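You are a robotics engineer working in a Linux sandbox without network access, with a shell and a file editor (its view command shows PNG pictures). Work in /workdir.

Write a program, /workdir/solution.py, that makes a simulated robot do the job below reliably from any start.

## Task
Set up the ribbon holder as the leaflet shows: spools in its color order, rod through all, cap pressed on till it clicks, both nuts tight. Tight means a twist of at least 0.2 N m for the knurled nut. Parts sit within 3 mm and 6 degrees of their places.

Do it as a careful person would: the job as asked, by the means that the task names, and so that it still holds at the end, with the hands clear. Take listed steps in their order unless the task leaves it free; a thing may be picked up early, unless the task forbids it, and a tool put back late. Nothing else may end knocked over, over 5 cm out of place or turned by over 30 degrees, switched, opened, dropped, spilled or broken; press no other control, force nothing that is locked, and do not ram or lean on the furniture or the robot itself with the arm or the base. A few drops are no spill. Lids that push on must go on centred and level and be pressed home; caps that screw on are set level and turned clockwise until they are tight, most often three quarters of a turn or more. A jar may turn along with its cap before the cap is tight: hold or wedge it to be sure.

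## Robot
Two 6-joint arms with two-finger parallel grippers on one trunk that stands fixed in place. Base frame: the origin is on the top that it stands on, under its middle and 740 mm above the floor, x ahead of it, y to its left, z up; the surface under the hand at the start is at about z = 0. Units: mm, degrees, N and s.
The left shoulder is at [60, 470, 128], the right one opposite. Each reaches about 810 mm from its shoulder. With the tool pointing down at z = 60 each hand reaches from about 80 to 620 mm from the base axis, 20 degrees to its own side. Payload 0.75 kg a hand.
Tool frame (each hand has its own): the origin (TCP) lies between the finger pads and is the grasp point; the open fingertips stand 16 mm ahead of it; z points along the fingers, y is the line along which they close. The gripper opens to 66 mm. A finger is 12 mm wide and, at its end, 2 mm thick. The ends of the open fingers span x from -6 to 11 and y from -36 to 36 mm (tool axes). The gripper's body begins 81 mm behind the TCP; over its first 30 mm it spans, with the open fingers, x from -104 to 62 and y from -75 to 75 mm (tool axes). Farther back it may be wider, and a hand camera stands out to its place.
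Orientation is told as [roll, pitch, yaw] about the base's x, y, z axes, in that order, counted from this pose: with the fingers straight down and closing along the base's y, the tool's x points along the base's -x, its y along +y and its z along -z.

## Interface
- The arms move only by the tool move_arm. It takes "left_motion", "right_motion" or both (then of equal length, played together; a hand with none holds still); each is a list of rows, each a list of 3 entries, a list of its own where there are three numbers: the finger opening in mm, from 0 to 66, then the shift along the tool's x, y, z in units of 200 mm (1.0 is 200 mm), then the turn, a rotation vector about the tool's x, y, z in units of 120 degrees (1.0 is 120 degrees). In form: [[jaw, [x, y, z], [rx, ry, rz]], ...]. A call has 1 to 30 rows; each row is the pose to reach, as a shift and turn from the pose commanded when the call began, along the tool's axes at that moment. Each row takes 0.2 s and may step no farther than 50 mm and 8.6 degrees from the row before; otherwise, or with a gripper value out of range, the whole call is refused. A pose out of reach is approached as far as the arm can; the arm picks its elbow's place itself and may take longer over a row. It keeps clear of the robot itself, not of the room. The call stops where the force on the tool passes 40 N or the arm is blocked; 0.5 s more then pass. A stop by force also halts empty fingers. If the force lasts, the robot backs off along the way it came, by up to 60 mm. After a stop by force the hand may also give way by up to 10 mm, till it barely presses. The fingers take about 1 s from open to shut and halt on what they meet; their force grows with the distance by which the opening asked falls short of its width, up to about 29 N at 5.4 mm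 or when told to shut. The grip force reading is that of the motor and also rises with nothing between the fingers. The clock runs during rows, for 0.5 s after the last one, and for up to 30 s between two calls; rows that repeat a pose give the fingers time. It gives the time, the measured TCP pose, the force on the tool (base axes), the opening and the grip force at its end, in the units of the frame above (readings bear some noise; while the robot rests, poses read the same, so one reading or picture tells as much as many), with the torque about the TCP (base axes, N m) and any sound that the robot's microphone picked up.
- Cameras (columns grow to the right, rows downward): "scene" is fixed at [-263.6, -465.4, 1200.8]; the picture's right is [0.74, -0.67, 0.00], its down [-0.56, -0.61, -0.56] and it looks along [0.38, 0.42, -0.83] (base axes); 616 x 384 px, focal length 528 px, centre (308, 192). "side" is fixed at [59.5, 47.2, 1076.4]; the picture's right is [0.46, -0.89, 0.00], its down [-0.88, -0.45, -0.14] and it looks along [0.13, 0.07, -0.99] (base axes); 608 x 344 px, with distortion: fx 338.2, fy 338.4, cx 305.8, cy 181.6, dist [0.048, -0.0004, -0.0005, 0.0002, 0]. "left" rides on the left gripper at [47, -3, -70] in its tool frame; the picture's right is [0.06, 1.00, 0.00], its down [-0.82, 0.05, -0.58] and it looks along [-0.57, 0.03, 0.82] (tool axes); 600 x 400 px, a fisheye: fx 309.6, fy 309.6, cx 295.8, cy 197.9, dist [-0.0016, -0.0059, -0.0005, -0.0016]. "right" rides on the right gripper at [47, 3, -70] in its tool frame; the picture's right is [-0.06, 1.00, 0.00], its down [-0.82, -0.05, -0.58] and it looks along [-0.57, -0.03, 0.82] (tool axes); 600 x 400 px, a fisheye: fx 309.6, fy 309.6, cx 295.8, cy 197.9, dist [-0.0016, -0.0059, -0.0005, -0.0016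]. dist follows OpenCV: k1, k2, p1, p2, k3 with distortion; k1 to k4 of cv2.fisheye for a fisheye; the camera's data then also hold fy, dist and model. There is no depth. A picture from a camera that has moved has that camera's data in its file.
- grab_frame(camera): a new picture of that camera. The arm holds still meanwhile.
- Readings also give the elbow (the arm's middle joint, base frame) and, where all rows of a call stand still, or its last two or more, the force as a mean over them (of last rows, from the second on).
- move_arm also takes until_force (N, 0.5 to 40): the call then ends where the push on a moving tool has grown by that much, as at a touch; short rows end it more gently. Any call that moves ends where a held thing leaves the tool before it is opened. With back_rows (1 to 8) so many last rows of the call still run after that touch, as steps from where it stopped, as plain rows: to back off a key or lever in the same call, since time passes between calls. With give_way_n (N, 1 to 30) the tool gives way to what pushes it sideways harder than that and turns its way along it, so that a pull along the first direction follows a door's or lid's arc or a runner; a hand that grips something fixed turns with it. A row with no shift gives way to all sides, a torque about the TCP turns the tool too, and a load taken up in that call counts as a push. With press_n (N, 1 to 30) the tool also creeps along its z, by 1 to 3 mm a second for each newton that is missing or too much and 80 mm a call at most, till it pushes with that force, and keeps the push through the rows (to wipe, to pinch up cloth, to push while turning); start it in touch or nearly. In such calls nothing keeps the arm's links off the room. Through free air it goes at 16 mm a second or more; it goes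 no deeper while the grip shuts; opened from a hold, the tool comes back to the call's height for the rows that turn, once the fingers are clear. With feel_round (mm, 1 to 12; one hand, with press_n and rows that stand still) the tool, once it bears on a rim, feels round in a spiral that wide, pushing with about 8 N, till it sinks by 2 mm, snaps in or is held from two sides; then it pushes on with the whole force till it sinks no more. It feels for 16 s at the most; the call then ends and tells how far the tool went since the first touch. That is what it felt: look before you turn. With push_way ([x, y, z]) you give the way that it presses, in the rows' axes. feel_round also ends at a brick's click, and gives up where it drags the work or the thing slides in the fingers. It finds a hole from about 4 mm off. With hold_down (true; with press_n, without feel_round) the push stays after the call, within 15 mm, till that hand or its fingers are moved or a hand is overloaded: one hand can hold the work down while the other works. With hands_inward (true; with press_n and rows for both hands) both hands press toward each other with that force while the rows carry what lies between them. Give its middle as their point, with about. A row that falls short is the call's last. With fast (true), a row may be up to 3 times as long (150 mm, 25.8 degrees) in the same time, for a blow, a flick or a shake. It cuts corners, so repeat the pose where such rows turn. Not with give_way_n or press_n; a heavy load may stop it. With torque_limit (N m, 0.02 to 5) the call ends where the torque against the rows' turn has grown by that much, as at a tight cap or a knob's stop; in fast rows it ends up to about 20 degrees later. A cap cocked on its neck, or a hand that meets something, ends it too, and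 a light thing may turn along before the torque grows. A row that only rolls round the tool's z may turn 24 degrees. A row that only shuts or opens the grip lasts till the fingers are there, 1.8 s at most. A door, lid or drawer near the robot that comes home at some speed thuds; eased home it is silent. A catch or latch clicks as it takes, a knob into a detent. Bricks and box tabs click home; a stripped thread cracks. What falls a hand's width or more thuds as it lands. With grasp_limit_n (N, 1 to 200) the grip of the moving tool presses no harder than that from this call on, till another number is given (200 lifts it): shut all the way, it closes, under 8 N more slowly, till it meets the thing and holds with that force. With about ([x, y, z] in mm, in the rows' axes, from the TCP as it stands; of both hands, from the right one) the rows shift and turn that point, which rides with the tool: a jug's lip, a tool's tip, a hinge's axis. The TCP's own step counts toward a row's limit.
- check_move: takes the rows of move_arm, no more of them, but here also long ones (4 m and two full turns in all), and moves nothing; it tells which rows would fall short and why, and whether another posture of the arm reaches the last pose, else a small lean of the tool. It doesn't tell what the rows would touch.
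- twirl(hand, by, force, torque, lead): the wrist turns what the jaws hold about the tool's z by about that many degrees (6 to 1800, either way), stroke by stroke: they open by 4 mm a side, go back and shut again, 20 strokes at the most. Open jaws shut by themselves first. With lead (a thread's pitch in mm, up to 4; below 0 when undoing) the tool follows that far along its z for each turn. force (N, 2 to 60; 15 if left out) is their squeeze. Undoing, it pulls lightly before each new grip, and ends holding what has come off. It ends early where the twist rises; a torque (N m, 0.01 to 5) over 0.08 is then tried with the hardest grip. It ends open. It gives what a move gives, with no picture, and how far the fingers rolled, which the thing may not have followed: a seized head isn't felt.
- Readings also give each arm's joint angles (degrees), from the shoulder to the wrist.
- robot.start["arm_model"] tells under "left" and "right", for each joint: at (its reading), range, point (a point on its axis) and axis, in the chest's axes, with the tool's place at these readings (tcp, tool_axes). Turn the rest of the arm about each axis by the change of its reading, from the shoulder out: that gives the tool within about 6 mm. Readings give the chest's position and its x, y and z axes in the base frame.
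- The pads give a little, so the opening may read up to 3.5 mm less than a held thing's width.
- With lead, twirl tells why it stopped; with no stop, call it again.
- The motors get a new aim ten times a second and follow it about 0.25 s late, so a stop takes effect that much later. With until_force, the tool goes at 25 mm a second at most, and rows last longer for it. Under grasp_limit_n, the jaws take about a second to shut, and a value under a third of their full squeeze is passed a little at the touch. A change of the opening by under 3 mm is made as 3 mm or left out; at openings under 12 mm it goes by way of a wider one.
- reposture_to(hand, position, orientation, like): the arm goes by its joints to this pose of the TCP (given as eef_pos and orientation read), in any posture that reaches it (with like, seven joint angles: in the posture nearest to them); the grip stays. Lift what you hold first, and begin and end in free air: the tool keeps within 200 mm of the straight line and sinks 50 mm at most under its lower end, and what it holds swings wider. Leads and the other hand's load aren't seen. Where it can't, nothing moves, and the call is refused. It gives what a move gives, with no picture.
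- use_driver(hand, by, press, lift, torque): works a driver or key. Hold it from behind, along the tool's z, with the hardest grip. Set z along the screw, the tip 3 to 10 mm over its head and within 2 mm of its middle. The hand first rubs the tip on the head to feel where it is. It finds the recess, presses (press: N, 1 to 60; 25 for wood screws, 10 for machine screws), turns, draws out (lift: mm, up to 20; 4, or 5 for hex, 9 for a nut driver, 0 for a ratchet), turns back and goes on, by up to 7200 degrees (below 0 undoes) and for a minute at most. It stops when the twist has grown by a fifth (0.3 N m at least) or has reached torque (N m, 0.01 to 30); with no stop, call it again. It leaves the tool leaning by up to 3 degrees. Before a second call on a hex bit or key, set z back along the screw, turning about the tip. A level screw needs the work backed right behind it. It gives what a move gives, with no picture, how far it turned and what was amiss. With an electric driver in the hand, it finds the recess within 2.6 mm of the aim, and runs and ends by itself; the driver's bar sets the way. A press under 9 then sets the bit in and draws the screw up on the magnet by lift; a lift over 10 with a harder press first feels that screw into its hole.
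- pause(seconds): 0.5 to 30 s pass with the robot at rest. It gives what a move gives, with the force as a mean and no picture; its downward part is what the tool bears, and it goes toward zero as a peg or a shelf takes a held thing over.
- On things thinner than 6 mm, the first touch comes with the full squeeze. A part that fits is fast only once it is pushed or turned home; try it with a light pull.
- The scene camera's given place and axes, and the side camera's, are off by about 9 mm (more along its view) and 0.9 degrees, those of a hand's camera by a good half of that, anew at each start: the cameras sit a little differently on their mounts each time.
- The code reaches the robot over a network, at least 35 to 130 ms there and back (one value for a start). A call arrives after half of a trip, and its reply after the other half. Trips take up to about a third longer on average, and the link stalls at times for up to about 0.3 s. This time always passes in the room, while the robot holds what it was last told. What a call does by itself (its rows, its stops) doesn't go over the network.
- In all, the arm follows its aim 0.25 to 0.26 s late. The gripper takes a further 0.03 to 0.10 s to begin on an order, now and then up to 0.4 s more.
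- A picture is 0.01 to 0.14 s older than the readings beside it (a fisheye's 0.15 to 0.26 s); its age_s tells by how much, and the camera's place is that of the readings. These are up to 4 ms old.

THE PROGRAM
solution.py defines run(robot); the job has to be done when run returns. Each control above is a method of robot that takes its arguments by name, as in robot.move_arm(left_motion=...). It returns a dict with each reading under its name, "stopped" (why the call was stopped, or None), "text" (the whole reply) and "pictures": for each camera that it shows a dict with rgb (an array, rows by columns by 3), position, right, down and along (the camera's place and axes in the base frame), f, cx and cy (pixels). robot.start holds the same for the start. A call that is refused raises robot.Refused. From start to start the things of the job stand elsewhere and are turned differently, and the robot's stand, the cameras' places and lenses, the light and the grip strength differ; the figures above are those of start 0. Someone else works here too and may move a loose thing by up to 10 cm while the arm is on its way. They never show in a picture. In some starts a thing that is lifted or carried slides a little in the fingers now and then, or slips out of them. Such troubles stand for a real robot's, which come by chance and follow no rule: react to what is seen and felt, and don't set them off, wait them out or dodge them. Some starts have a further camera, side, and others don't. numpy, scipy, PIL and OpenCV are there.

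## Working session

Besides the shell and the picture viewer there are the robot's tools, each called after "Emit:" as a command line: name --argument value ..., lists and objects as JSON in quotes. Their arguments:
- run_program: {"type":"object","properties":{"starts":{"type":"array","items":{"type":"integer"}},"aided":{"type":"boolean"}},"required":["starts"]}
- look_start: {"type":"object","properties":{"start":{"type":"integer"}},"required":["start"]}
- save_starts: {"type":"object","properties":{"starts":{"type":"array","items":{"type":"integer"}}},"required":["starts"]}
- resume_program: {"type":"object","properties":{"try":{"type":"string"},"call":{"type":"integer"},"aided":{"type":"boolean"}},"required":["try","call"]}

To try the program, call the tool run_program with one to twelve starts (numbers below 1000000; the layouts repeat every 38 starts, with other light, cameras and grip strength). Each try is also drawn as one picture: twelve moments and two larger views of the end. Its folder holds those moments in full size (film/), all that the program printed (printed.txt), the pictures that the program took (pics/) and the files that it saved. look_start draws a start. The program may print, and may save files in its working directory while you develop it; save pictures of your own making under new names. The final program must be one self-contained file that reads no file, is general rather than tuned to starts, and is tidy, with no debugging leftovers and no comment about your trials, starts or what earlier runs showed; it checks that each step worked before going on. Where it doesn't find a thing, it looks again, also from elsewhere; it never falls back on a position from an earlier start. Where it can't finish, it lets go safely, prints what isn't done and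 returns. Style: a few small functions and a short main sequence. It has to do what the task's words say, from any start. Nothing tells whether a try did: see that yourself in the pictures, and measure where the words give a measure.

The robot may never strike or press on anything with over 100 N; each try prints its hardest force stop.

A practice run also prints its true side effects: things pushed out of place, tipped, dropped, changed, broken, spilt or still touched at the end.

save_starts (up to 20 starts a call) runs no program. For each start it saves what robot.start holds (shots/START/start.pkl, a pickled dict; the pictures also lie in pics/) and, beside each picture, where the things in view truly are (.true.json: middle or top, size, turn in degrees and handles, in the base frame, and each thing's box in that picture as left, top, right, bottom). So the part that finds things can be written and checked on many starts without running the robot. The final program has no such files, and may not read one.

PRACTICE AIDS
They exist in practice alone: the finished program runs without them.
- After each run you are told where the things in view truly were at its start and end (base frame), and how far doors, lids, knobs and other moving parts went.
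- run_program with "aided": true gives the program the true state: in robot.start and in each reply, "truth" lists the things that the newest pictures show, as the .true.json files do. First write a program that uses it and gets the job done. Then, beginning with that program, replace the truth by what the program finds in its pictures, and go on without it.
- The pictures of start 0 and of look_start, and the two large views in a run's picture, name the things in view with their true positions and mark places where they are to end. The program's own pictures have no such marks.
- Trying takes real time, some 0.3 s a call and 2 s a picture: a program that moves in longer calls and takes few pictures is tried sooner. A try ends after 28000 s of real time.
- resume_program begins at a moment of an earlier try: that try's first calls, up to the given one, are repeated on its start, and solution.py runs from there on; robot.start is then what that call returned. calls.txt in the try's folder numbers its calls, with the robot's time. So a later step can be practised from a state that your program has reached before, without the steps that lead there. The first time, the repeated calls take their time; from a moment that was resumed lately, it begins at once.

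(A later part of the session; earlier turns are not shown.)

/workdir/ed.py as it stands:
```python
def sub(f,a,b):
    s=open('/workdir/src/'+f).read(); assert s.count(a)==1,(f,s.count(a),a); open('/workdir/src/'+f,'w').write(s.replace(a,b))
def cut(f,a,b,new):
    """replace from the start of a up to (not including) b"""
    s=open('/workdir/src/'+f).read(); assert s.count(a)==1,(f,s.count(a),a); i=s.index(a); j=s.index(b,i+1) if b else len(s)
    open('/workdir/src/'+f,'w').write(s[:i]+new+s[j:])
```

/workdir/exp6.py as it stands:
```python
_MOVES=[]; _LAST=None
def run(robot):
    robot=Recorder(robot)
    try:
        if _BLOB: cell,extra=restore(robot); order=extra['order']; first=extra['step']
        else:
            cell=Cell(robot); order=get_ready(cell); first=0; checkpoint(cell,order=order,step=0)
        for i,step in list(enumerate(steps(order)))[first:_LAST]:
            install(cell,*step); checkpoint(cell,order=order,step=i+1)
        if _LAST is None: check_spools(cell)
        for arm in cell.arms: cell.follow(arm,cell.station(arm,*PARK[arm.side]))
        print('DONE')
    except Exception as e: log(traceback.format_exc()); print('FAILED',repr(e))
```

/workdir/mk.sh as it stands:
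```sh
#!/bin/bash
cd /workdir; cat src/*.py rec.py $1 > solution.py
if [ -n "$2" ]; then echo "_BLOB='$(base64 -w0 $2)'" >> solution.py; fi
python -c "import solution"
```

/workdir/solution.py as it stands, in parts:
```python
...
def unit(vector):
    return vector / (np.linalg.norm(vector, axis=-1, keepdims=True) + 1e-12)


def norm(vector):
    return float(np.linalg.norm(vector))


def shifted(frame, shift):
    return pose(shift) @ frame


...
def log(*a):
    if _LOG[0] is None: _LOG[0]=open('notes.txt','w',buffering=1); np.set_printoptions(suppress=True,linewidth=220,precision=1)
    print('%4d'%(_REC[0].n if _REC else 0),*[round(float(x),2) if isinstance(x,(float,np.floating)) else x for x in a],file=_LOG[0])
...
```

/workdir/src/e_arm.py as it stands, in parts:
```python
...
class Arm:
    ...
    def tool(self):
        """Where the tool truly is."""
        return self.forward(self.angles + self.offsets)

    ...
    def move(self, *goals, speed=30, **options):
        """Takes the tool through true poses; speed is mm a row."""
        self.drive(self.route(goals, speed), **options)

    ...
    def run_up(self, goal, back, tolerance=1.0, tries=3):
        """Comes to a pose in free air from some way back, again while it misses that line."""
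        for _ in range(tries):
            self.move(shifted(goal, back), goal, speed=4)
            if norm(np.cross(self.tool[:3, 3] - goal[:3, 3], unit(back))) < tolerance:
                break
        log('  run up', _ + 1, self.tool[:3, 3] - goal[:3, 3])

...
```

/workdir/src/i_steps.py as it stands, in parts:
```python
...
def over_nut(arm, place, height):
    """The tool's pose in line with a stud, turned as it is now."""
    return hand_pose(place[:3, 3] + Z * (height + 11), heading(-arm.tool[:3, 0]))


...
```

```bash
cd /workdir && cat src/i_steps.py src/j_main.py rec.py
```

```text
# ---------------------------------------------------------------- the steps

ROD_SEAT = pose((0, -WALL_OUT - 11.4, ROD_HEIGHT))
CAP_SEAT = pose((0, WALL_OUT + 12, ROD_HEIGHT))
BAR_SEAT = pose((STUD_X, 0, COLLAR_TOP + 5.4))
STROKE = 160  # degrees that the wrist rolls either way
TIGHT, FREE_TWIST = 0.38, 0.1  # N m: the twist to reach, and the most that the wrist's own friction adds to it
# sideways shifts to try, in this order, where something does not go in
SEARCH = np.array([(0, 0), (0, 0), (0, 1), (0, -1), (1, 0), (-1, 0), (0, 2), (0, -2), (1, 1), (-1, -1), (1, -1), (-1, 1)])


def lower(arm, place, heights):
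    """Lowers the held thing through heights over its place; returns whether nothing held it up."""
    for height in heights:
        arm.move(shifted(place, Z * height) @ inv(arm.held), speed=3, learn=False)
        log('  going', height, miss_of(arm, place), arm.force)
        if miss_of(arm, place)[2] > height + 3.3:
            return False
    return True


def centre(arm, place):
    """Sets the held thing down again and again until it is at its place along the rod."""
    aim = place
    for _ in range(4):
        if abs(miss_of(arm, place)[1]) > 1:
            aim = shifted(aim, -Y * 0.5 * miss_of(arm, place)[1])
            lower(arm, aim, (5, -1))
    log('  down', miss_of(arm, place), arm.force)


def set_in(cell, arm, seat):
    """Lowers a divider, a spool or the bar into its seat."""
    kind = arm.thing.kind
    depth = int(kind.lead[2]) - 14
    for attempt, (x, y) in enumerate(SEARCH):
        watched = attempt > 0 and kind is not BAR
        if watched and attempt == 1:
            facing = 90 if arm is cell.left else -90
            cell.watch(arm.other, arm.tool[:3, 3], [facing * part for part in (0.8, 1, 0.6, 0.4)], 45, 160)
        aim = shifted(sight(cell, arm, watched) @ seat, (x, y, 0))
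        arm.run_up(shifted(aim, Z * (depth + 4)) @ inv(arm.held), Z * 10, 1.0, 3)
        if lower(arm, aim, [*range(depth - 6, 0, -8), -1]):
            place = sight(cell, arm, watched) @ seat
            centre(arm, place)
            if miss_of(arm, place)[2] < 2.5:
                return
        arm.move(shifted(aim, kind.lead) @ inv(arm.held), speed=4, learn=False)
    raise Trouble(f'the {kind.name} does not go in')


def rod_tool(arm, place, tip):
    """The tool's pose that holds the rod in line with its place, with its tip at this y."""
    return place @ pose(Y * (tip - ROD_LENGTH - ROD_SEAT[1, 3])) @ inv(arm.held)


def feed(arm, place, tips):
    """Pushes the rod's tip on to one y after another; returns whether nothing held it up."""
    for tip in tips:
        tool = rod_tool(arm, place, tip)
        arm.move(tool, speed=4, learn=False)
        log('  feed', tip, miss_of(arm, tool @ arm.held), arm.force)
        if tool[1, 3] - arm.tool[1, 3] > 3.3:
            return False
    return True


def thread_rod(cell, arm, seat):
    """Pushes the rod through both walls and all between."""
    cell.watch(arm.other, (0, -WALL_OUT - 25, ROD_HEIGHT), (0, -15, 15, -30), 37, 80)
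    arm.run_up(rod_tool(arm, sight(cell, arm, True) @ seat, -WALL_OUT - 8), -10 * Y)
    for x, z in SEARCH * 1.5:
        holder = sight(cell, arm, True)
        place = shifted(holder @ seat, (x, 0, z))
        arm.run_up(rod_tool(arm, place, -WALL_OUT - 4), -10 * Y, 1.2)
        if feed(arm, place, (-WALL_OUT + 6, -WALL_OUT + 14)):
            break
        feed(arm, place, [-WALL_OUT - 8])
    else:
        raise Trouble('the rod does not go into the holder')
    cell.follow(arm.other, cell.station(arm.other, *PARK[arm.other.side]))
    pivot = holder @ pose((0, -WALL_IN, ROD_HEIGHT - 0.5))
    for edge in (-59, -21, 17, 55, WALL_IN):
        for x, z in SEARCH * 4 / (edge + WALL_IN):
            place = pivot @ pose(turn=np.degrees([z, 0, -x])) @ pose((0, WALL_IN, -ROD_HEIGHT)) @ seat
            feed(arm, place, [edge - 8])
            if feed(arm, place, (edge + 6, edge + 13)):
                break
        else:
            feed(arm, holder @ seat, [-WALL_OUT - 20])
            raise Trouble('the rod does not go through')
    feed(arm, holder @ seat, [ROD_SEAT[1, 3] + ROD_LENGTH + 1.5])


def back_rod(cell, arm):
    """Takes hold of the head of the rod in the holder."""
    rod = next(thing for thing in cell.seated if thing.kind is ROD)
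    plan = workable(cell, rod, plans(cell, rod, ROD_SEAT, ROD_SEAT, [arm]))
    shut_on(rod, plan, sight_holder(cell, arm, approach(cell, rod, plan)) @ plan.start)


def press_cap(cell, arm, seat):
    """Presses the cap on until it clicks, while the other hand backs the rod."""
    back_rod(cell, arm.other)
    arm.snapped = False
    for x, z in SEARCH[:8] * 1.2:
        holder = sight(cell, arm)
        place = shifted(holder @ seat, (x, 0, z))
        tool = place @ inv(arm.held)
        arm.run_up(shifted(tool, Y * 21), Y * 10)
        arm.move(shifted(tool, Y * 10), speed=3, learn=False)
        log('  cap on', miss_of(arm, place), arm.force)
        if miss_of(arm, place)[1] < 13.5:
            arm.move(shifted(tool, Y * 2), speed=3, learn=False)
            for force in range(8, 37, 4):
                arm.other.press(Y * min(force + 8, 30))
                arm.press(-Y * force)
                log('  cap', force, miss_of(arm, place), arm.force, 'other', arm.other.tool[:3, 3], arm.other.force)
                if arm.snapped or arm.reply['stopped']:
                    break
            arm.press(-Y * 4)
        if arm.snapped:
            arm.set_jaw(jaw_for(arm.opening), relax=False)
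            arm.other.press(Y * 4)
            arm.other.set_jaw(jaw_for(arm.other.opening), relax=False)
            let_go(arm.other)
            return
        arm.move(shifted(tool, CAP.lead), speed=3, learn=False)
        arm.other.set_jaw(0)
    raise Trouble('the cap does not click on')


def stand_nut(cell, arm, seat):
    """Stands the held nut on the tip of its stud."""
    for x, y in SEARCH[:6] * 0.8:
        aim = shifted(sight(cell, arm) @ seat, (x, y, NUT_TRAVEL))
        arm.run_up(shifted(aim, Z * 7) @ inv(arm.held), Z * 10, 0.6, 4)
        lower(arm, aim, [-1.5])
        if miss_of(arm, aim)[2] < 1.6:
            return
        arm.move(shifted(aim, Z * 17) @ inv(arm.held), speed=4, learn=False)
    raise Trouble('the nut does not go on its stud')


def over_nut(arm, place, height):
    """The tool's pose in line with a stud, turned as it is now."""
    return hand_pose(place[:3, 3] + Z * (height + 11), heading(-arm.tool[:3, 0]))


def regrip_nut(cell, arm, place, height):
    """Winds the wrist back and grips the nut anew; returns how far it still is above its seat."""
    arm.set_jaw(38)
    arm.spin(-STROKE)
    arm.run_up(over_nut(arm, place, height), Z * 8, 0.8, 4)
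    picture = cell.look(arm)
    found = fit(NUT.shape, [picture], shifted(place, Z * height), (1, 1, 3, 1, 1, 1), (12, 8, 4, 3, 2))
    log('  nut', found.share, found.count, found.frame[:3, 3] - place[:3, 3])
    if found.share < 0.35 or found.frame[2, 3] - place[2, 3] > NUT_TRAVEL + 2:
        keep('nut', picture, [(NUT.shape, found.frame)])
        raise Trouble('the nut is not on its stud')
    arm.set_jaw(0)
    arm.press(-Z * 5, 2)
    return found.frame[2, 3] - place[2, 3]


def tighten(arm):
    """Turns the nut step by step until it is tight, the fingers slide or the wrist is spent; returns the twist."""
    most, hard_steps, roll = 0.0, 0, -STROKE
    while most < TIGHT and hard_steps < 9 and roll < STROKE - 5 and not arm.reply['stopped']:
        hard_steps += most > 2 * FREE_TWIST
        roll += 4 if hard_steps else 9
        arm.spin(roll)
        most = max(most, arm.torque[2])
        log('    turn', roll, arm.tool[:3, 3], arm.force, arm.torque * 10, arm.opening) if most > 0.15 else 0
    return most


def screw_nut(cell, arm, place, height):
    """Runs the nut that stands so high over its place down the stud and tightens it."""
    arm.move(over_nut(arm, place, STANDOFF))
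    twists = []
    for _ in range(16):
        height = regrip_nut(cell, arm, place, height)
        if height > 1.6:
            arm.spin(STROKE)
            height -= 0.9
        else:
            twists.append(tighten(arm))
            log('  twists', twists)
            if twists[-1] >= TIGHT or sum(twist > 0.2 + FREE_TWIST for twist in twists) > 1:
                arm.set_jaw(38)
                arm.spin(0)
                return let_go(arm)
            height = max(0.0, height - 0.8)
    raise Trouble('the nut does not get tight')


# ---------------------------------------------------------------- the job


def free_hands(cell):
    """Takes both hands away from whatever they were at, and lays down what they carry."""
    for arm in cell.arms:
        if arm.thing in cell.seated or arm.thing is None and arm.jaw < OPEN:
            let_go(arm)
        if arm.tool[2, 3] < 110:
            arm.move(raised(arm.tool, min(arm.tool[2, 3] + 40, 110)), speed=10)
    for arm in cell.arms:
        if arm.thing:
            put_aside(cell, arm)


def put_in(cell, kind, seat, action):
    """Takes a loose part to its seat and leaves it there; returns the plan."""
    things = [thing for thing in cell.loose if thing.kind is kind]
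    if not things:
        raise Trouble(f'no {kind.name} is to be seen')
    plan = fetch(cell, max(things, key=lambda each: norm(each.frame[:3, 3] - cell.left.shoulder)), seat)
    action(cell, plan.arm, plan.goal)
    let_go(plan.arm)
    return plan


def secure(cell, thing, plan, play=1.3):
    """Checks a part in its seat: centres a spool, presses a cap that has not clicked, and tightens a nut."""
    arm, kind = plan.arm, thing.kind
    for tries_left in (2, 1, 0):
        holder, frame = inspect(cell, plan, thing)
        if frame is None:
            raise Trouble(f'the {kind.name} is not in its seat')
        place = holder @ plan.goal
        if kind is CAP and not arm.snapped:
            log('AGAIN')
            shut_on(thing, plan, frame)
            arm.move(shifted(arm.tool, CAP.lead), speed=6)
            press_cap(cell, arm, plan.goal)
        elif kind in SPOOLS.values() and abs(frame[1, 3] - place[1, 3]) > play and tries_left:
            log('AGAIN')
            shut_on(thing, plan, frame)
            lower(arm, place, (5, -1))
            centre(arm, place)
        else:
            return screw_nut(cell, arm, place, frame[2, 3] - place[2, 3]) if kind is NUT else None
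        let_go(arm)
    raise Trouble('the cap does not stay on')


def visit(cell, thing, seat):
    """Brings an open hand before a thing's seat; returns its plan, None if no hand gets there."""
    plan = workable(cell, thing, plans(cell, thing, seat, seat))
    if plan:
        cell.travel(plan.arm, backed(plan.goal @ plan.hold, STANDOFF))
    return plan


def recover(cell, thing, seat, shift):
    """Frees the hands and looks at a seat; returns a plan for the part if it is there, else looks over the table."""
    free_hands(cell)
    plan = visit(cell, thing, seat)
    if plan and inspect(cell, plan, thing)[1] is not None:
        return plan
    cell.survey(shift)
    cell.take_stock()
    return None


def install(cell, kind, seat, action):
    """Gets a part into its seat, starting anew after a mishap."""
    thing = Thing(kind, seat)
    for shift in (None, *SURVEY_SHIFTS * 2):
        try:
            secure(cell, thing, shift and recover(cell, thing, seat, shift) or put_in(cell, kind, seat, action))
            return cell.seated.append(Thing(kind, seat))
        except Trouble as trouble:
            log('TROUBLE', trouble)
            problem = trouble
    raise problem


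def check_spools(cell):
    """Centres any spool that the rod has pushed aside."""
    for thing in cell.seated:
        try:
            plan = thing.kind in SPOOLS.values() and visit(cell, thing, thing.frame)
            if plan:
                secure(cell, thing, plan, 1.8)
        except Trouble as trouble:
            log('TROUBLE', trouble)
            free_hands(cell)


def steps(order):
    """The job's steps in their order, as (kind of part, its seat, how it gets there)."""
    return [*((DIVIDER, pose((0, slot * PITCH, 38)), set_in) for slot in (-1.5, -0.5, 0.5, 1.5)),
            *((SPOOLS[colour], pose((0, (2 - bay) * PITCH, 38)), set_in) for bay, colour in enumerate(order)),
            (ROD, ROD_SEAT, thread_rod), (CAP, CAP_SEAT, press_cap), (BAR, BAR_SEAT, set_in),
            *((NUT, pose((STUD_X, side * STUD_Y, NUT_HEIGHT)), stand_nut) for side in (-1, 1))]
import pickle, time, traceback, base64
class Recorder:
    def __init__(s,robot): s._r=robot; s.start=robot.start; s.Refused=robot.Refused; s.t={}; s.n=0; s.last=robot.start; s.truth={}; _REC.append(s)
    def __getattr__(s,name):
        f=getattr(s._r,name)
        def call(**kw):
            try: r=f(**kw)
            finally: s.n+=1
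            if 'clock' in r: s.last=r
            if r.get('truth'): s.truth=r['truth']
            t=r.get('text','')
            for line in t.split('\n'):
                if name!='check_move' and line.strip() and not line.startswith(('clock','left_','right_','chest','left joints allow','stops so far','hardest press','right joints allow')) and name!='grab_frame': log('  TEXT',name,line[:300])
            if name=='check_move' and 'every row is in reach' not in t: log('  CHECK',t[t.find('(row'):][:120].replace('\n',' '))
            return r
        return call
_LOG=[None]; _REC=[]; _KEPT=[0]; _T0=time.time()
def log(*a):
    if _LOG[0] is None: _LOG[0]=open('notes.txt','w',buffering=1); np.set_printoptions(suppress=True,linewidth=220,precision=1)
    print('%4d'%(_REC[0].n if _REC else 0),*[round(float(x),2) if isinstance(x,(float,np.floating)) else x for x in a],file=_LOG[0])
def keep(tag,pic,items,s=2):
    im=cv2.resize(np.clip(pic.rgb*170,0,255).astype(np.uint8),None,fx=s,fy=s,interpolation=cv2.INTER_CUBIC)
    for sh,T in items:
        P,f,n,w=match_edges(pic,sh,T,2)
        px=pic.project(apply(T,P)) if len(P) else []
        for a,b,ww in zip(px,f,w):
            ok=ww>.3 and np.linalg.norm(a-b)<1
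            cv2.circle(im,tuple(np.round(((a+.5)*s-.5)*16).astype(int).tolist()),16,(255,0,255) if ok else (255,0,0) if ww>.3 else (0,0,255),-1,cv2.LINE_AA,4)
    if tag!='survey' and _REC[0].truth:
        th=_REC[0].truth; th=th['things'] if isinstance(th,dict) else th
        log('  TRUTH',sorted([[round(c,1) for c in t['centre']] for t in th if t['name']=='small ribbon spool' and abs(t['centre'][0]-348)<10 and t['centre'][2]>35],key=lambda c:-c[1]))
    _KEPT[0]+=1; name='k%04d_%s'%(_REC[0].n,tag+('%d'%_KEPT[0] if tag=='survey' else ''))
    cv2.imwrite(name+'.jpg',im[...,::-1])
    pickle.dump(dict(data=pic.data,frame=pic.frame,gain=np.median(pic.rgb[::9,::9].reshape(-1,3)/(pic.data['rgb'][::9,::9].reshape(-1,3)+1e-3),0),clear=np.packbits(pic.clear>.5),hiding=[f for _,f in pic.hiding],frames=[T for _,T in items],truth=_REC[0].truth),open(name+'.pkl','wb'))
_KINDS={k.name:k for k in (*SPOOLS.values(),DIVIDER,ROD,CAP,BAR,NUT)}
def checkpoint(cell,**extra):
    things=cell.loose+cell.seated
    th=lambda t:(t.kind.name,t.frame,t.support and t.support[1])
    arms=[{**{k:v for k,v in a.__dict__.items() if k not in('robot','reply','thing','other')},'thing':None if a.thing is None else things.index(a.thing)} for a in cell.arms]
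    sup=[(k.name,f) for sh,f in cell.fixed for k in _KINDS.values() if k.rests[0][1] is sh]
    pickle.dump(dict(n=_REC[0].n,arms=arms,loose=[th(t) for t in cell.loose],seated=[th(t) for t in cell.seated],leaflet=cell.leaflet,sup=sup,extra=extra),open('ck%04d.pkl'%_REC[0].n,'wb'))
    log('CHECKPOINT',extra,'real',round(time.time()-_T0),'clock',_REC[0].last['clock'])
def restore(robot):
    D=pickle.loads(base64.b64decode(_BLOB)); robot.n=D['n']
    cell=Cell.__new__(Cell); cell.views=[]; cell.drawn=D['extra'].get('step',0)>0
    def th(name,frame,sup):
        t=Thing(_KINDS[name],frame); t.support=None if sup is None else next((b for b in cell.fixed if b[1] is sup),None); return t
    cell.leaflet=D['leaflet']; cell.fixed=[(HOLDER,ORIGIN),(LEAFLET,cell.leaflet)]+[(_KINDS[n].rests[0][1],f) for n,f in D['sup']]
    cell.loose=[th(*t) for t in D['loose']]; cell.seated=[th(*t) for t in D['seated']]
    arms=[]
    for d in D['arms']:
        a=Arm.__new__(Arm); a.width=0; a.snapped=False; a.lost=False; a.trims=np.zeros((2,6)); a.__dict__.update(d); a.robot=robot; a.thing=None if d['thing'] is None else (cell.loose+cell.seated)[d['thing']]; a.reply=robot.start; arms.append(a)
    cell.arms=cell.left,cell.right=tuple(arms)
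    cell.left.other,cell.right.other=cell.right,cell.left
    return cell,D['extra']
_BLOB=None
_MOVES=[]
_play=Arm.play
def _logged(s,commands,**o):
    a=s.angles.copy(); c0=s.command.copy(); _play(s,commands,**o)
    _MOVES.append(dict(n=_REC[0].n,side=s.side,a=a,c0=c0,c=np.array(commands),b=s.angles.copy(),f=s.force,t=s.torque,trims=s.trims.copy(),held=s.thing and s.thing.kind.name,tool=s.tool,stop=s.reply['stopped']))
Arm.play=_logged
def dump(): pickle.dump(_MOVES,open('moves.pkl','wb'))
```

```bash
cd /workdir && cat src/d_vision.py
```

```text
# ---------------------------------------------------------------- pictures

# hue from, hue to, least and most saturation, least and most brightness (the table's is 1)
COLOURS = {
    'holder': (105, 165, 0.12, 0.6, 0.12, 9),
    'pink': (320, 355, 0.2, 0.7, 0.2, 9),
    'brass': (33, 52, 0.58, 2, 0.15, 1.3),
    'white': (5, 80, 0.025, 0.38, 0.45, 9),
    'dark': (0, 360, -1, 0.3, -1, 0.53),
    'steel': (0, 360, -1, 0.045, -1, 9),
    'red': (348, 372, 0.4, 2, 0.2, 9),
    'orange': (13, 28, 0.58, 2, 0.5, 9),
    'yellow': (36, 58, 0.45, 2, 0.3, 9),
    'green': (112, 165, 0.36, 2, 0.15, 9),
    'blue': (203, 235, 0.36, 2, 0.2, 9),
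}
TABLE_RGB = np.array([0.92, 0.98, 1.0])


def ramp(value, edge, width):
    return np.clip((value - edge) / width + 0.5, 0, 1)


class Picture:
    """A hand camera's picture, white-balanced, with the camera's pose and what hides parts of it."""

    def __init__(self, data, frame, gains):
        self.data, self.frame, self.hiding = data, frame, []
        self.rgb = data['rgb'].astype(np.float32) * np.float32(gains)
        shades = self.rgb[::3, ::3].reshape(-1, 3) / TABLE_RGB
        table = shades[(np.ptp(shades, axis=1) < 0.07 * shades[:, 1]) & (shades[:, 1] > 0.45), 1]
        if len(table) > 1500:
            self.rgb /= np.median(table)
        self.hsv = cv2.cvtColor(cv2.GaussianBlur(self.rgb, (0, 0), 0.8), cv2.COLOR_RGB2HSV)
        self.focal = np.array([data['f'], data['fy']])
        self.centre = np.array([data['cx'], data['cy']])
        self.masks = {}
        self.clear = np.zeros(self.rgb.shape[:2], np.float32)
        cv2.circle(self.clear, tuple(self.centre.astype(int).tolist()), int(self.focal[0]) - 4, 1.0, -1)
        cv2.rectangle(self.clear, (0, 0), (self.clear.shape[1] - 1, self.clear.shape[0] - 1), 0.0, 7)

    def bend(self, angle):
        return angle * (1 + sum(k * angle ** (2 * n + 2) for n, k in enumerate(self.data['dist'])))

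    def project(self, points):
        local = apply(inv(self.frame), points)
        radius = np.hypot(local[..., 0], local[..., 1]) + 1e-9
        angle = np.minimum(np.arctan2(radius, local[..., 2]), 1.4)
        return local[..., :2] * (self.bend(angle) / radius)[..., None] * self.focal + self.centre

    def rays(self, pixels):
        offset = (np.asarray(pixels, float) - self.centre) / self.focal
        angle = bent = np.linalg.norm(offset, axis=-1, keepdims=True)
        for _ in range(4):
            angle = angle + bent - self.bend(angle)
        return np.concatenate([unit(offset) * np.sin(angle), np.cos(angle)], axis=-1) @ self.frame[:3, :3].T

    def at_height(self, pixels, height):
        rays = self.rays(pixels)
        return self.frame[:3, 3] + rays * (height - self.frame[2, 3]) / np.minimum(rays[..., 2:], -1e-3)

    def slant(self, points):
        """The angle from the vertical at which the camera sees points."""
        return np.degrees(np.arccos(unit(self.frame[:3, 3] - points)[..., 2]))

    def covered(self, shape, frame):
        """Which pixels a shape covers."""
        rows, columns = self.clear.shape
        rays = self.rays(np.mgrid[1.5:columns:4, 1.5:rows:4].T.reshape(-1, 2)) @ frame[:3, :3]
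        hit = np.isfinite(shape.depth(apply(inv(frame), self.frame[:3, 3]), rays))
        return cv2.dilate(cv2.resize(np.float32(hit).reshape(-1, columns // 4), (columns, rows)), None, iterations=2)

    def shows(self, pixels):
        return sample(self.clear, pixels) > 0.6

    def unhidden(self, points, things):
        """Which points lie behind none of the things."""
        free = np.ones(len(points), bool)
        for shape, frame in things:
            eye = apply(inv(frame), self.frame[:3, 3])
            free[free] = shape.depth(eye, apply(inv(frame), points[free]) - eye) > 0.995
        return free

    def mask(self, colour):
        """How well each pixel matches a colour, from 0 to 1."""
        if ' ' in colour and colour not in self.masks:
            self.masks[colour] = np.max([self.mask(each) for each in colour.split()], axis=0)
        if colour not in self.masks:
            hue, saturation, value = cv2.split(self.hsv)
            low, high, pale, deep, dim, bright = COLOURS[colour]
            fits = ramp(saturation, pale, 0.02 + 0.2 * abs(pale)) * ramp(-saturation, -deep, 0.08)
            fits *= ramp(value, dim, 0.1) * ramp(-value, -bright, 0.15)
            if high - low < 360:
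                fits *= ramp(-np.abs(wrap(hue - (low + high) / 2)), (low - high) / 2, 8)
            if colour == 'dark':
                fits *= 1 - self.mask('holder')
            self.masks[colour] = fits.astype(np.float32)
        return self.masks[colour]


def sample(image, pixels):
    if pixels.size == 0:
        return np.zeros(pixels.shape[:-1] + image.shape[2:], np.float32)
    grid = np.float32(pixels).reshape(-1, pixels.shape[-2], 2)
    values = cv2.remap(image, grid, None, cv2.INTER_LINEAR, borderMode=cv2.BORDER_REPLICATE)
    return values.reshape(pixels.shape[:-1] + image.shape[2:])


# ---------------------------------------------------------------- fitting shapes to edges


def visible_edges(picture, shape, frame, outline_only):
    """Edge points that should show: their indices, pixels, outward normals and which lie on the outline."""
    eye = apply(inv(frame), picture.frame[:3, 3])
    facing = (shape.faces * unit(eye - shape.points)[:, None]).sum(2)
    contour = (facing.prod(1) < 0) & (outline_only | (facing.max(1) > 0.12 * shape.sharp)) & ~shape.of_hole
    crease = shape.sharp & (facing.min(1) > 0.2) | shape.of_hole & (facing[:, 0] > 0.2)
    index = np.flatnonzero(contour if outline_only else contour | crease)
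    index = index[picture.unhidden(apply(frame, shape.points[index]), [(shape, frame)])]
    points = apply(frame, shape.points[index])
    pixels = picture.project(points)
    along = unit(picture.project(points + 0.1 * shape.tangents[index] @ frame[:3, :3].T) - pixels)
    normals = along[:, ::-1] * [1, -1]
    outward = picture.project(points + 0.1 * shape.faces[index].sum(1) @ frame[:3, :3].T) - pixels
    normals *= np.sign((normals * outward).sum(1))[:, None]
    beyond = picture.rays(pixels + 3 * normals) @ frame[:3, :3]
    outline = contour[index] & np.isinf(shape.depth(eye, beyond))
    keep = outline if outline_only else np.ones(len(index), bool)
    return index[keep], pixels[keep], normals[keep], outline[keep]


def match_edges(picture, shape, frame, reach):
    """Looks up to reach pixels across each edge; returns points, pixels found, normals and weights."""
    coarse = reach > 5
    edges = visible_edges(picture, shape, frame, coarse)
    seen = picture.shows(edges[1]) & picture.unhidden(apply(frame, shape.points[edges[0]]), picture.hiding)
    index, pixels, normals, outline = (part[seen] for part in edges)
    if len(index) == 0:
        return np.zeros((0, 3)), pixels, normals, np.zeros(0)
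    stride = 1.0 if coarse else 0.5
    steps = np.arange(-reach - 3, reach + 3.1, stride)
    lines = pixels[:, None] + steps[:, None] * normals[:, None]
    fits = sample(picture.mask(shape.colour), lines)
    before, after = np.roll(fits, int(2.5 / stride), 1), np.roll(fits, -int(2.5 / stride), 1)
    if coarse:
        strength = -gaussian_filter1d(fits, 1.5, axis=1, order=1) * 0.5
    else:
        along = normals[:, None, ::-1] * [1, -1]
        colours = sum(sample(picture.rgb, lines + k * along) for k in (-1.2, 0, 1.2)) / 3
        slope = gaussian_filter1d(colours, 1.4, axis=1, order=1) / stride
        grey = slope.mean(2)
        strength = np.sqrt(grey ** 2 + 3 * ((slope - grey[..., None]) ** 2).sum(2))
    peak = (strength >= np.roll(strength, 1, 1)) & (strength > np.roll(strength, -1, 1)) & (np.abs(steps) <= reach)
    gate = np.where(outline[:, None], np.clip(1.5 * (before - after), 0, 1), np.maximum(before, after))
    if 'steel' in shape.colour and not coarse:
        gate = np.maximum(gate, 0.7)
    score = np.minimum(strength, 0.12) * gate * peak * picture.shows(lines)
    rows, best = np.arange(len(index)), np.clip((score * np.exp(-(steps / reach) ** 2)).argmax(1), 1, len(steps) - 2)
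    low, top, high = (strength[rows, best + k] for k in (-1, 0, 1))
    offset = steps[best] + stride * np.clip(0.5 * (high - low) / (2 * top - low - high + 1e-9), -1, 1)
    return shape.points[index], pixels + offset[:, None] * normals, normals, ramp(score[rows, best], 0.035, 0.05)


def edge_system(picture, matches, frame, pivot):
    """Edge misses in pixels, and how they change as the thing moves about the pivot."""
    local, found, normals, _ = matches
    points = apply(frame, local)
    pixels = picture.project(points)
    pull = np.stack([((picture.project(points + 0.01 * axis) - pixels) * normals).sum(1) * 100
                     for axis in pivot[:3, :3].T], axis=1)
    turn = np.cross(apply(inv(pivot), points), pull) * np.pi / 180
    return ((found - pixels) * normals).sum(1), np.c_[pull, turn]


class Fit:
    """A fitted pose, the share of edges that agree with it, their number and what they tell about it."""

    def __init__(self, frame, share, count, information):
        self.frame, self.share, self.count, self.information = frame, share, count, information
        self.merit = share * count


def fit(shape, pictures, guess, sigma, reaches=(12, 8, 4, 3, 2), pivot=None):
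    """Moves a shape from a guess onto its edges; sigma is the guess's doubt along and about the pivot's axes."""
    pivot = guess if pivot is None else pivot
    offset, prior, change = inv(pivot) @ guess, np.diag(1.0 / np.square(sigma)), np.zeros(6)
    for reach in reaches:
        matches = [match_edges(picture, shape, pivot @ offset, reach) for picture in pictures]
        trust = np.concatenate([match[3] for match in matches])
        for scale in (0.6, 0.35, 0.25):
            systems = [edge_system(p, m, pivot @ offset, pivot) for p, m in zip(pictures, matches)]
            miss, slope = (np.concatenate(part) for part in zip(*systems))
            weight = trust / (1 + (miss / (scale * reach)) ** 2) ** 2 / max(1.0, reach / 3) ** 2
            information = slope.T @ (slope * weight[:, None])
            step = np.linalg.solve(information + prior, slope.T @ (weight * miss) - prior @ change)
            change += step
            pivot = pivot @ pose(step[:3], step[3:])
    agree = int(((np.abs(miss) < 1.0) & (trust > 0.3)).sum())
    return Fit(pivot @ offset, agree / max(1, len(miss)), agree, information)


def best_fit(shape, pictures, guesses, *settings):
    return max((fit(shape, pictures, guess, *settings) for guess in guesses), key=lambda each: each.merit)


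def outline_scores(shape, picture, frame, shifts):
    """For each shift of a pose: how well the outline frames the shape's colour, and how much of it shows."""
    index, _, normals, _ = visible_edges(picture, shape, frame, True)
    if len(index) < 8:
        return np.zeros((2, len(shifts)))
    some = slice(None, None, 1 + len(index) // 70)
    pixels = picture.project(apply(frame, shape.points[index[some]]) + shifts[:, None])
    mask, shown = picture.mask(shape.colour), picture.shows(pixels)
    contrast = sum(sample(mask, pixels - k * normals[some]) - sample(mask, pixels + k * normals[some]) for k in (1.5, 4))
    return (contrast * shown).mean(1) / 2, shown.mean(1)


def level_grid(span, stride):
    steps = np.arange(-span, span + 0.1, stride)
    return np.array([[x, y, 0] for x in steps for y in steps])


def seek(shape, pictures, guess, shifts, yaws=(0,), most=1):
    """The shifts and turns of a guess, apart from each other, whose outlines best frame the shape's colour."""
    frames = [pose(guess[:3, 3], Z * yaw) @ shifted(guess, -guess[:3, 3]) for yaw in yaws]
    scores = np.array([sum(outline_scores(shape, picture, frame, shifts)[0] for picture in pictures)
                       for frame in frames])
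    best = []
    while len(best) < most and (not best or scores.max() > 0.2):
        turn, place = np.unravel_index(scores.argmax(), scores.shape)
        best.append(shifted(frames[turn], shifts[place]))
        scores[:, np.linalg.norm(shifts - shifts[place], axis=1) < 25] = -1
    return best


def blobs(picture, colour, height):
    """For each patch of a colour, the 3 mm cells that it would cover if it lay at that height."""
    mask = cv2.morphologyEx(np.uint8(picture.mask(colour) * picture.clear > 0.5), cv2.MORPH_OPEN, np.ones((3, 3)))
    count, labels = cv2.connectedComponents(cv2.morphologyEx(mask, cv2.MORPH_CLOSE, np.ones((7, 7))))
    for label in range(1, count):
        points = picture.at_height(np.argwhere(labels == label)[:, ::-1], height)
        points = points[picture.slant(points) < 52]
        if len(points) > 40:
            cells = np.unique((points[:, :2] / 3).round(), axis=0) * 3
            yield np.c_[cells, np.zeros(len(cells))]


def contrast(shape, pictures, frame):
    """How well a shape's outline frames its colour in the pictures, up to 1."""
    framed, shown = sum(np.ravel(outline_scores(shape, picture, frame, np.zeros((1, 3)))) for picture in pictures)
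    return framed / max(shown, 0.5)


def refit(kind, pictures, guess, doubt=5.0):
    """Fits a resting part anew; returns a score up to 1 and its pose."""
    points = apply(guess, kind.rough.points[::5])
    pictures = [picture for picture in pictures if picture.shows(picture.project(points)).mean() > 0.4]
    pictures.sort(key=lambda picture: picture.slant(points.mean(0)))
    pictures = pictures[:1] + [picture for picture in pictures[1:2] if picture.slant(points.mean(0)) < 40]
    if not pictures:
        return 0.0, guess
    nearest = min(norm(picture.frame[:3, 3] - guess[:3, 3]) for picture in pictures)
    reaches = [reach for reach in (30, 20, 12, 8, 6) if reach < 600 * doubt / nearest] + [4, 3, 2]
    sigma = doubt, doubt, 1, 0.3, 0.3, 8
    found = fit(kind.rough, pictures, guess, sigma, reaches, pose(guess[:3, 3]))
    if nearest < 160 and kind.shape is not kind.rough:
        found = fit(kind.shape, pictures, found.frame, sigma, (4, 3, 2), pose(found.frame[:3, 3]))
    return found.share * contrast(kind.rough, pictures, found.frame), found.frame


def sightings(kind, rest, pictures, ground):
    """Where the pictures may show a part that rests in this way, as (score, pose)."""
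    patches = [(picture.slant(cells.mean(0)), picture, cells) for picture in pictures
               for cells in blobs(picture, kind.rough.colour.split()[0], rest[2, 3]) if kind.area[0] < 9 * len(cells) < kind.area[1]]
    tried = []
    for _, picture, cells in sorted(patches, key=lambda patch: patch[0]):
        middle = cells.mean(0)
        if ground(middle) is None or sum(norm(middle - other) < 10 for other in tried) > 1:
            continue
        tried.append(middle)
        shifts = (cells - middle)[::1 + len(cells) // 300]
        for guess in seek(kind.rough, [picture], shifted(rest, middle + Z * ground(middle)), shifts, kind.yaws, 4):
            if contrast(kind.rough, [picture], guess) > 0.2:
                yield refit(kind, pictures, guess)


def table_gains(rgb):
    """Gains that give the table, which fills most of a picture's upper part, its known colour."""
    pixels = np.float32(rgb[10:140, 60:540]).reshape(-1, 3) + 1
    plain = (pixels.min(1) > 0.62 * pixels.max(1)) & (pixels.max(1) > 60) & (pixels[:, 2] > 0.9 * pixels[:, 1])
    return TABLE_RGB / np.median(pixels[plain] if plain.sum() > 2000 else pixels, axis=0)
```

```bash
cd /workdir && sed -n 1,75p runs/038_start21/notes.txt | cut -c1-170; cat nutst.py
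```

```text
 571 approach nut right cost 12 [ -56.3 -125.4   18.8  139.5 -113.7    0. ]
 576   seen 0.55 [ 0.1 -0.7  0. ] [ 0.  -0.   1.8]
 576   TRUTH [[350.0, 186.0, 40.0], [350.0, 148.0, 40.0], [349.0, 110.0, 40.0], [349.0, 73.0, 40.0], [349.0, 34.0, 40.0]]
 577   run up 1 [ 0.1  0.1 -0.1]
 578   short [-1.2  4.2 13.6 -1.   0.5 -1. ] [-0.3 -6.4 17.3]
 578 TROUBLE the fingers do not get round the nut
 587   holder 0.82 353 [0.2 0.4 0.  0.1 0.1 0. ]
 587   check nut 0.0 0 [ 0. -0.  0.] [ 0. -0. -0.]
 587   TRUTH [[350.0, 186.0, 40.0], [350.0, 148.0, 40.0], [349.0, 110.0, 40.0], [349.0, 73.0, 40.0], [349.0, 34.0, 40.0]]
 647 find nut [(0.69, [-56, -128, 7, 2]), (0.37, [-210, 145, 7, 0])]
 648 approach nut right cost 22 [ -55.7 -125.5   18.3 -129.4  125.1   -0. ]
 652   seen 0.56 [-0.1 -0.7  0.5] [0.  0.  3.7]
 652   TRUTH [[350.0, 186.0, 40.0], [350.0, 148.0, 40.0], [349.0, 110.0, 40.0], [349.0, 73.0, 40.0], [349.0, 34.0, 40.0]]
 654   run up 2 [ 0.3 -0.2 -0.3]
 656   closed 25.5 [-1.1  1.3  2.6 -0.1 -0.1 -0.7] [0.8 1.  0.7] 32.8
 656   aside [0. 0. 0.]
 661   holder 0.85 250 [ 0.2  0.4  0.1  0.1  0.  -0. ]
 661   sight 0.7 57 [ 0.3 -0.4 -0.2 -0.  -0.2 -0.1] 
 661   TRUTH [[350.0, 186.0, 40.0], [350.0, 148.0, 40.0], [349.0, 110.0, 40.0], [349.0, 73.0, 40.0], [349.0, 34.0, 40.0]]
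 665   run up 4 [ 0.5  0.  -0.9]
 666   going -1.5 [-0.7  0.1  0.3 -0.1  0.   0.1] [ 0.9  2.  10.3]
 671   holder 0.86 394 [ 0.2  0.3 -0.2  0.1  0.1 -0. ]
 671   check nut 0.74 80 [-0.5  0.6  1.6] [-2.9 -0.5  0.2]
 671   TRUTH [[350.0, 186.0, 40.0], [350.0, 148.0, 40.0], [349.0, 110.0, 40.0], [349.0, 73.0, 40.0], [349.0, 34.0, 40.0]]
 678   run up 4 [-0.4  0.9 -1.5]
 680   nut 0.54 61 [-1.3 -0.2  6.3]
 686   run up 1 [ 0.3 -0.2 -1.6]
 688   nut 0.5 56 [-1.4 -0.4  4.9]
 695   run up 2 [-0.5 -0.5 -4.6]
 697   nut 0.55 62 [-1.4 -0.1  4.5]
 703   run up 1 [ 0.6 -0.2 -3.6]
 705   nut 0.52 58 [-1.2 -0.2  3.2]
 711   run up 1 [-0.2 -0.6 -4.1]
 713   nut 0.53 59 [-1.2 -0.2  2.9]
 722   run up 4 [ 0.9 -1.4 -4.5]
 724   nut 0.52 57 [-1.3 -0.2  1.9]
 733   run up 4 [-0.  -0.  -3.5]
 735   nut 0.46 51 [-1.3 -0.1  1. ]
 740     turn -133 [-77.6 -81.8  46.8] [-0.7 -5.7  0.6] [4.4 0.4 1.8] 25.5
 741     turn -124 [-77.6 -82.   46.9] [-1.9 -7.4 -0.1] [4.7 0.5 1.3] 25.5
 742     turn -115 [-77.6 -82.2  46.9] [-1.5 -6.7  1.5] [ 5.  -0.2  1.3] 25.5
 743     turn -106 [-77.6 -82.3  46.9] [-1.6 -4.7  3.5] [ 3.9 -0.6  0.5] 25.5
 744     turn -97 [-77.6 -82.5  46.8] [2.5 4.9 9.4] [-2.   1.3  0.5] 25.5
 745     turn -88 [-77.6 -82.8  46.8] [ -5.8 -12.3  -0.9] [ 3.9 -1.2  0.4] 25.2
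 746     turn -79 [-77.6 -82.8  46.7] [ 0.  -2.6  5.9] [ 1.6 -0.7  1.1] 25.2
 747     turn -70 [-77.8 -83.1  46.7] [2.8 6.6 9. ] [-1.3  1.6  0.4] 25.2
 748     turn -61 [-77.9 -83.1  46.8] [-1.  -1.8  6.9] [ 1.6 -0.1  0.2] 25.2
 749     turn -52 [-78.1 -83.1  46.7] [-5.  -9.1  2.4] [ 2.2 -0.3  0.5] 25.2
 750     turn -43 [-78.3 -83.1  46.8] [-3.5 -7.5  6.1] [ 1.1 -0.3  0.2] 25.2
 751     turn -34 [-78.5 -83.2  46.6] [0.7 1.1 8.1] [-1.6  1.4  0.6] 25.2
 752     turn -25 [-78.6 -83.3  46.6] [-3.5 -8.2  2.4] [1.2 0.1 0.2] 25.2
 753     turn -16 [-78.7 -83.1  46.5] [-4.7 -8.6  1.2] [1.4 0.3 0.2] 25.2
 754     turn -7 [-79.  -83.   46.4] [-4.  -8.6  1. ] [1.3 0.8 0.3] 25.2
 755     turn 2 [-79.1 -83.   46.4] [-3.6 -8.6 -0.4] [0.5 1.2 0.5] 25.2
 756     turn 11 [-79.2 -82.9  46.4] [-3.8 -7.8  0.4] [0.3 1.3 0.3] 25.2
 757     turn 20 [-79.3 -82.8  46.3] [-1.9 -4.2  2.7] [-1.3  1.5  0.7] 25.2
 758     turn 29 [-79.3 -82.8  46.3] [-1.9 -6.2  2.4] [0.2 1.7 1. ] 25.2
 759     turn 38 [-79.3 -82.7  46.4] [0.8 2.1 7.1] [-0.3  3.   1.5] 25.2
 760     turn 47 [-79.5 -82.5  46.3] [-2.3 -5.5  2.6] [1.6 2.1 1.1] 25.2
 761     turn 56 [-79.5 -82.4  46.4] [-1.6 -2.2  3.5] [0.1 2.3 1.2] 25.2
 762     turn 65 [-79.5 -82.3  46.6] [-2.3 -5.9  2.2] [0.8 0.5 1. ] 25.2
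 763     turn 74 [-79.6 -82.1  46.7] [0.3 1.4 4.6] [0.  1.7 0.8] 25.2
 764     turn 83 [-79.5 -82.1  46.7] [0.4 3.2 5.5] [-0.2  1.3  3.6] 25.2
 765     turn 87 [-79.8 -81.9  46.8] [0.3 2.  4.7] [-1.8  1.5  3. ] 25.2
 766     turn 91 [-79.8 -81.9  46.8] [0.6 3.  7.1] [-1.2  0.9  3.3] 25.2
 767     turn 95 [-80.2 -81.6  46.9] [-5.3 -9.9  0.8] [ 1.6 -1.   3.8] 25.2
 767   twists [np.float64(0.38)]
 772 CHECKPOINT {'order': ['red', 'orange', 'yellow', 'green', 'blue'], 'step': 13} real 844 clock 1230.2
 775 approach nut left cost 3 [-209.4  142.5   18.3 -110.1 -142.4   -0. ]
 779   seen 0.55 [0.2 0.  0.7] [-0. -0.  4.]
 779   TRUTH [[350.0, 186.0, 40.0], [350.0, 148.0, 40.0], [349.0, 110.0, 40.0], [349.0, 73.0, 40.0], [349.0, 34.0, 40.0]]
 780   run up 1 [-0.6 -1.2 -0.2]
 782   closed 25.5 [-0.  -0.5  0.4 -0.1 -0.1 -0. ] [0.  0.1 0.4] 33.1
 782   aside [0. 0. 0.]
 787   holder 0.91 240 [ 0.3  0.1  0.7 -0.1  0.   0.1]
import re,sys,glob
for d in sorted(sum([glob.glob(f'runs/{r}_start*') for r in sys.argv[1:]],[])):
    on=False
    for line in open(d+'/notes.txt'):
        if ' approach ' in line:
            on='approach nut' in line
            if on: print(d[5:],line.strip()[:90]); k=0
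        elif on and ('sight' in line or 'going' in line or 'run up' in line and k>0):
            k+='sight' in line
            if k<5: print('      ',line.strip()[5:90],end='\n' if 'going' in line else ' |')
        elif on and ('  nut ' in line or 'TROUBLE' in line): print('       ->',line.strip()[:80]); on=False
```

```bash
cd /workdir && cp -r src old/src_039 && python - <<'E'
from ed import *
sub('e_arm.py','''        """Comes to a pose in free air from some way back, again while it misses that line."""
        for _ in range(tries):
            self.move(shifted(goal, back), goal, speed=4)
            if norm(np.cross(self.tool[:3, 3] - goal[:3, 3], unit(back))) < tolerance:
                break
''','''        """Comes to a pose in free air from some way back, again while it misses that line or the place on it."""
        for _ in range(tries):
            self.move(shifted(goal, back), goal, speed=4)
            miss = self.tool[:3, 3] - goal[:3, 3]
            if norm(np.cross(miss, unit(back))) < tolerance and norm(miss) < 3:
                break
''')
sub('i_steps.py',"Z * (height + 11), heading","Z * (height + 12), heading")
sub('i_steps.py',"arm.run_up(over_nut(arm, place, height), Z * 8, 0.8, 4)","arm.run_up(over_nut(arm, place, height), Z * 14, 1.0, 4)")
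sub('j_main.py',"""        except Trouble as trouble:
            log('TROUBLE', trouble)
            problem = trouble""","""        except (Trouble, cell.left.robot.Refused) as trouble:
            log('TROUBLE', trouble)
            problem = trouble""")
E
./mk.sh exp6.py && wc solution.py
```

```text
 1911 11623 94629 solution.py
```

Emit:
run_program --starts '[23]'

```text
start 23: the program ran to its end; ended at 1498 s after 1004 calls; force stops 0; side effects: none; picture: runs/040_start23/film.png
truly, at the start (base frame, mm): spool divider middle [296.0, 395.0, 27.0], turned -92.0 degrees; spool divider middle [294.0, 361.0, 27.0], turned -92.0 degrees; spool divider middle [293.0, 327.0, 27.0], turned -92.0 degrees; spool divider middle [292.0, 293.0, 27.0], turned -92.0 degrees; small ribbon spool middle [165.0, -138.0, 33.0], turned 180.0 degrees; small ribbon spool middle [166.0, 27.0, 33.0], turned 180.0 degrees; small ribbon spool middle [165.0, -193.0, 33.0], turned 180.0 degrees; small ribbon spool middle [166.0, -28.0, 33.0], turned 180.0 degrees; small ribbon spool middle [165.0, -83.0, 33.0], turned 180.0 degrees; spool rod middle [350.0, -234.0, 22.0], turned -152.0 degrees; guide bar middle [124.0, 120.0, 6.0], turned 2.0 degrees; rod cap middle [453.0, 311.0, 11.0], turned -143.0 degrees; knurled nut middle [151.0, 203.0, 7.0], turned -134.0 degrees; knurled nut middle [225.0, 286.0, 7.0], turned -165.0 degrees; spool cradle middle [164.0, -83.0, 7.0], turned -90.0 degrees; rod rest middle [351.0, -235.0, 12.0], turned -62.0 degrees
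truly, at the end (base frame, mm): spool divider middle [348.0, 167.0, 34.0], turned -90.0 degrees; spool divider middle [348.0, 129.0, 34.0], turned -90.0 degrees; spool divider middle [348.0, 91.0, 34.0], turned -90.0 degrees; spool divider middle [348.0, 53.0, 34.0], turned -90.0 degrees; small ribbon spool middle [348.0, 186.0, 40.0], turned 180.0 degrees; small ribbon spool middle [350.0, 147.0, 40.0], turned 180.0 degrees; small ribbon spool middle [350.0, 110.0, 40.0], turned 180.0 degrees; small ribbon spool middle [350.0, 72.0, 40.0], turned 180.0 degrees; small ribbon spool middle [350.0, 34.0, 40.0], turned -180.0 degrees; spool rod middle [348.0, 106.0, 39.0], turned 180.0 degrees; guide bar middle [271.0, 110.0, 25.0], turned -90.0 degrees; rod cap middle [349.0, 224.0, 39.0], turned 0.0 degrees; knurled nut middle [270.0, 28.0, 37.0], turned -180.0 degrees; knurled nut middle [270.0, 192.0, 37.0], turned 89.0 degrees; divider block middle [294.0, 344.0, 8.0], turned -92.0 degrees; rod rest middle [351.0, -235.0, 12.0], turned -62.0 degrees
DONE
```

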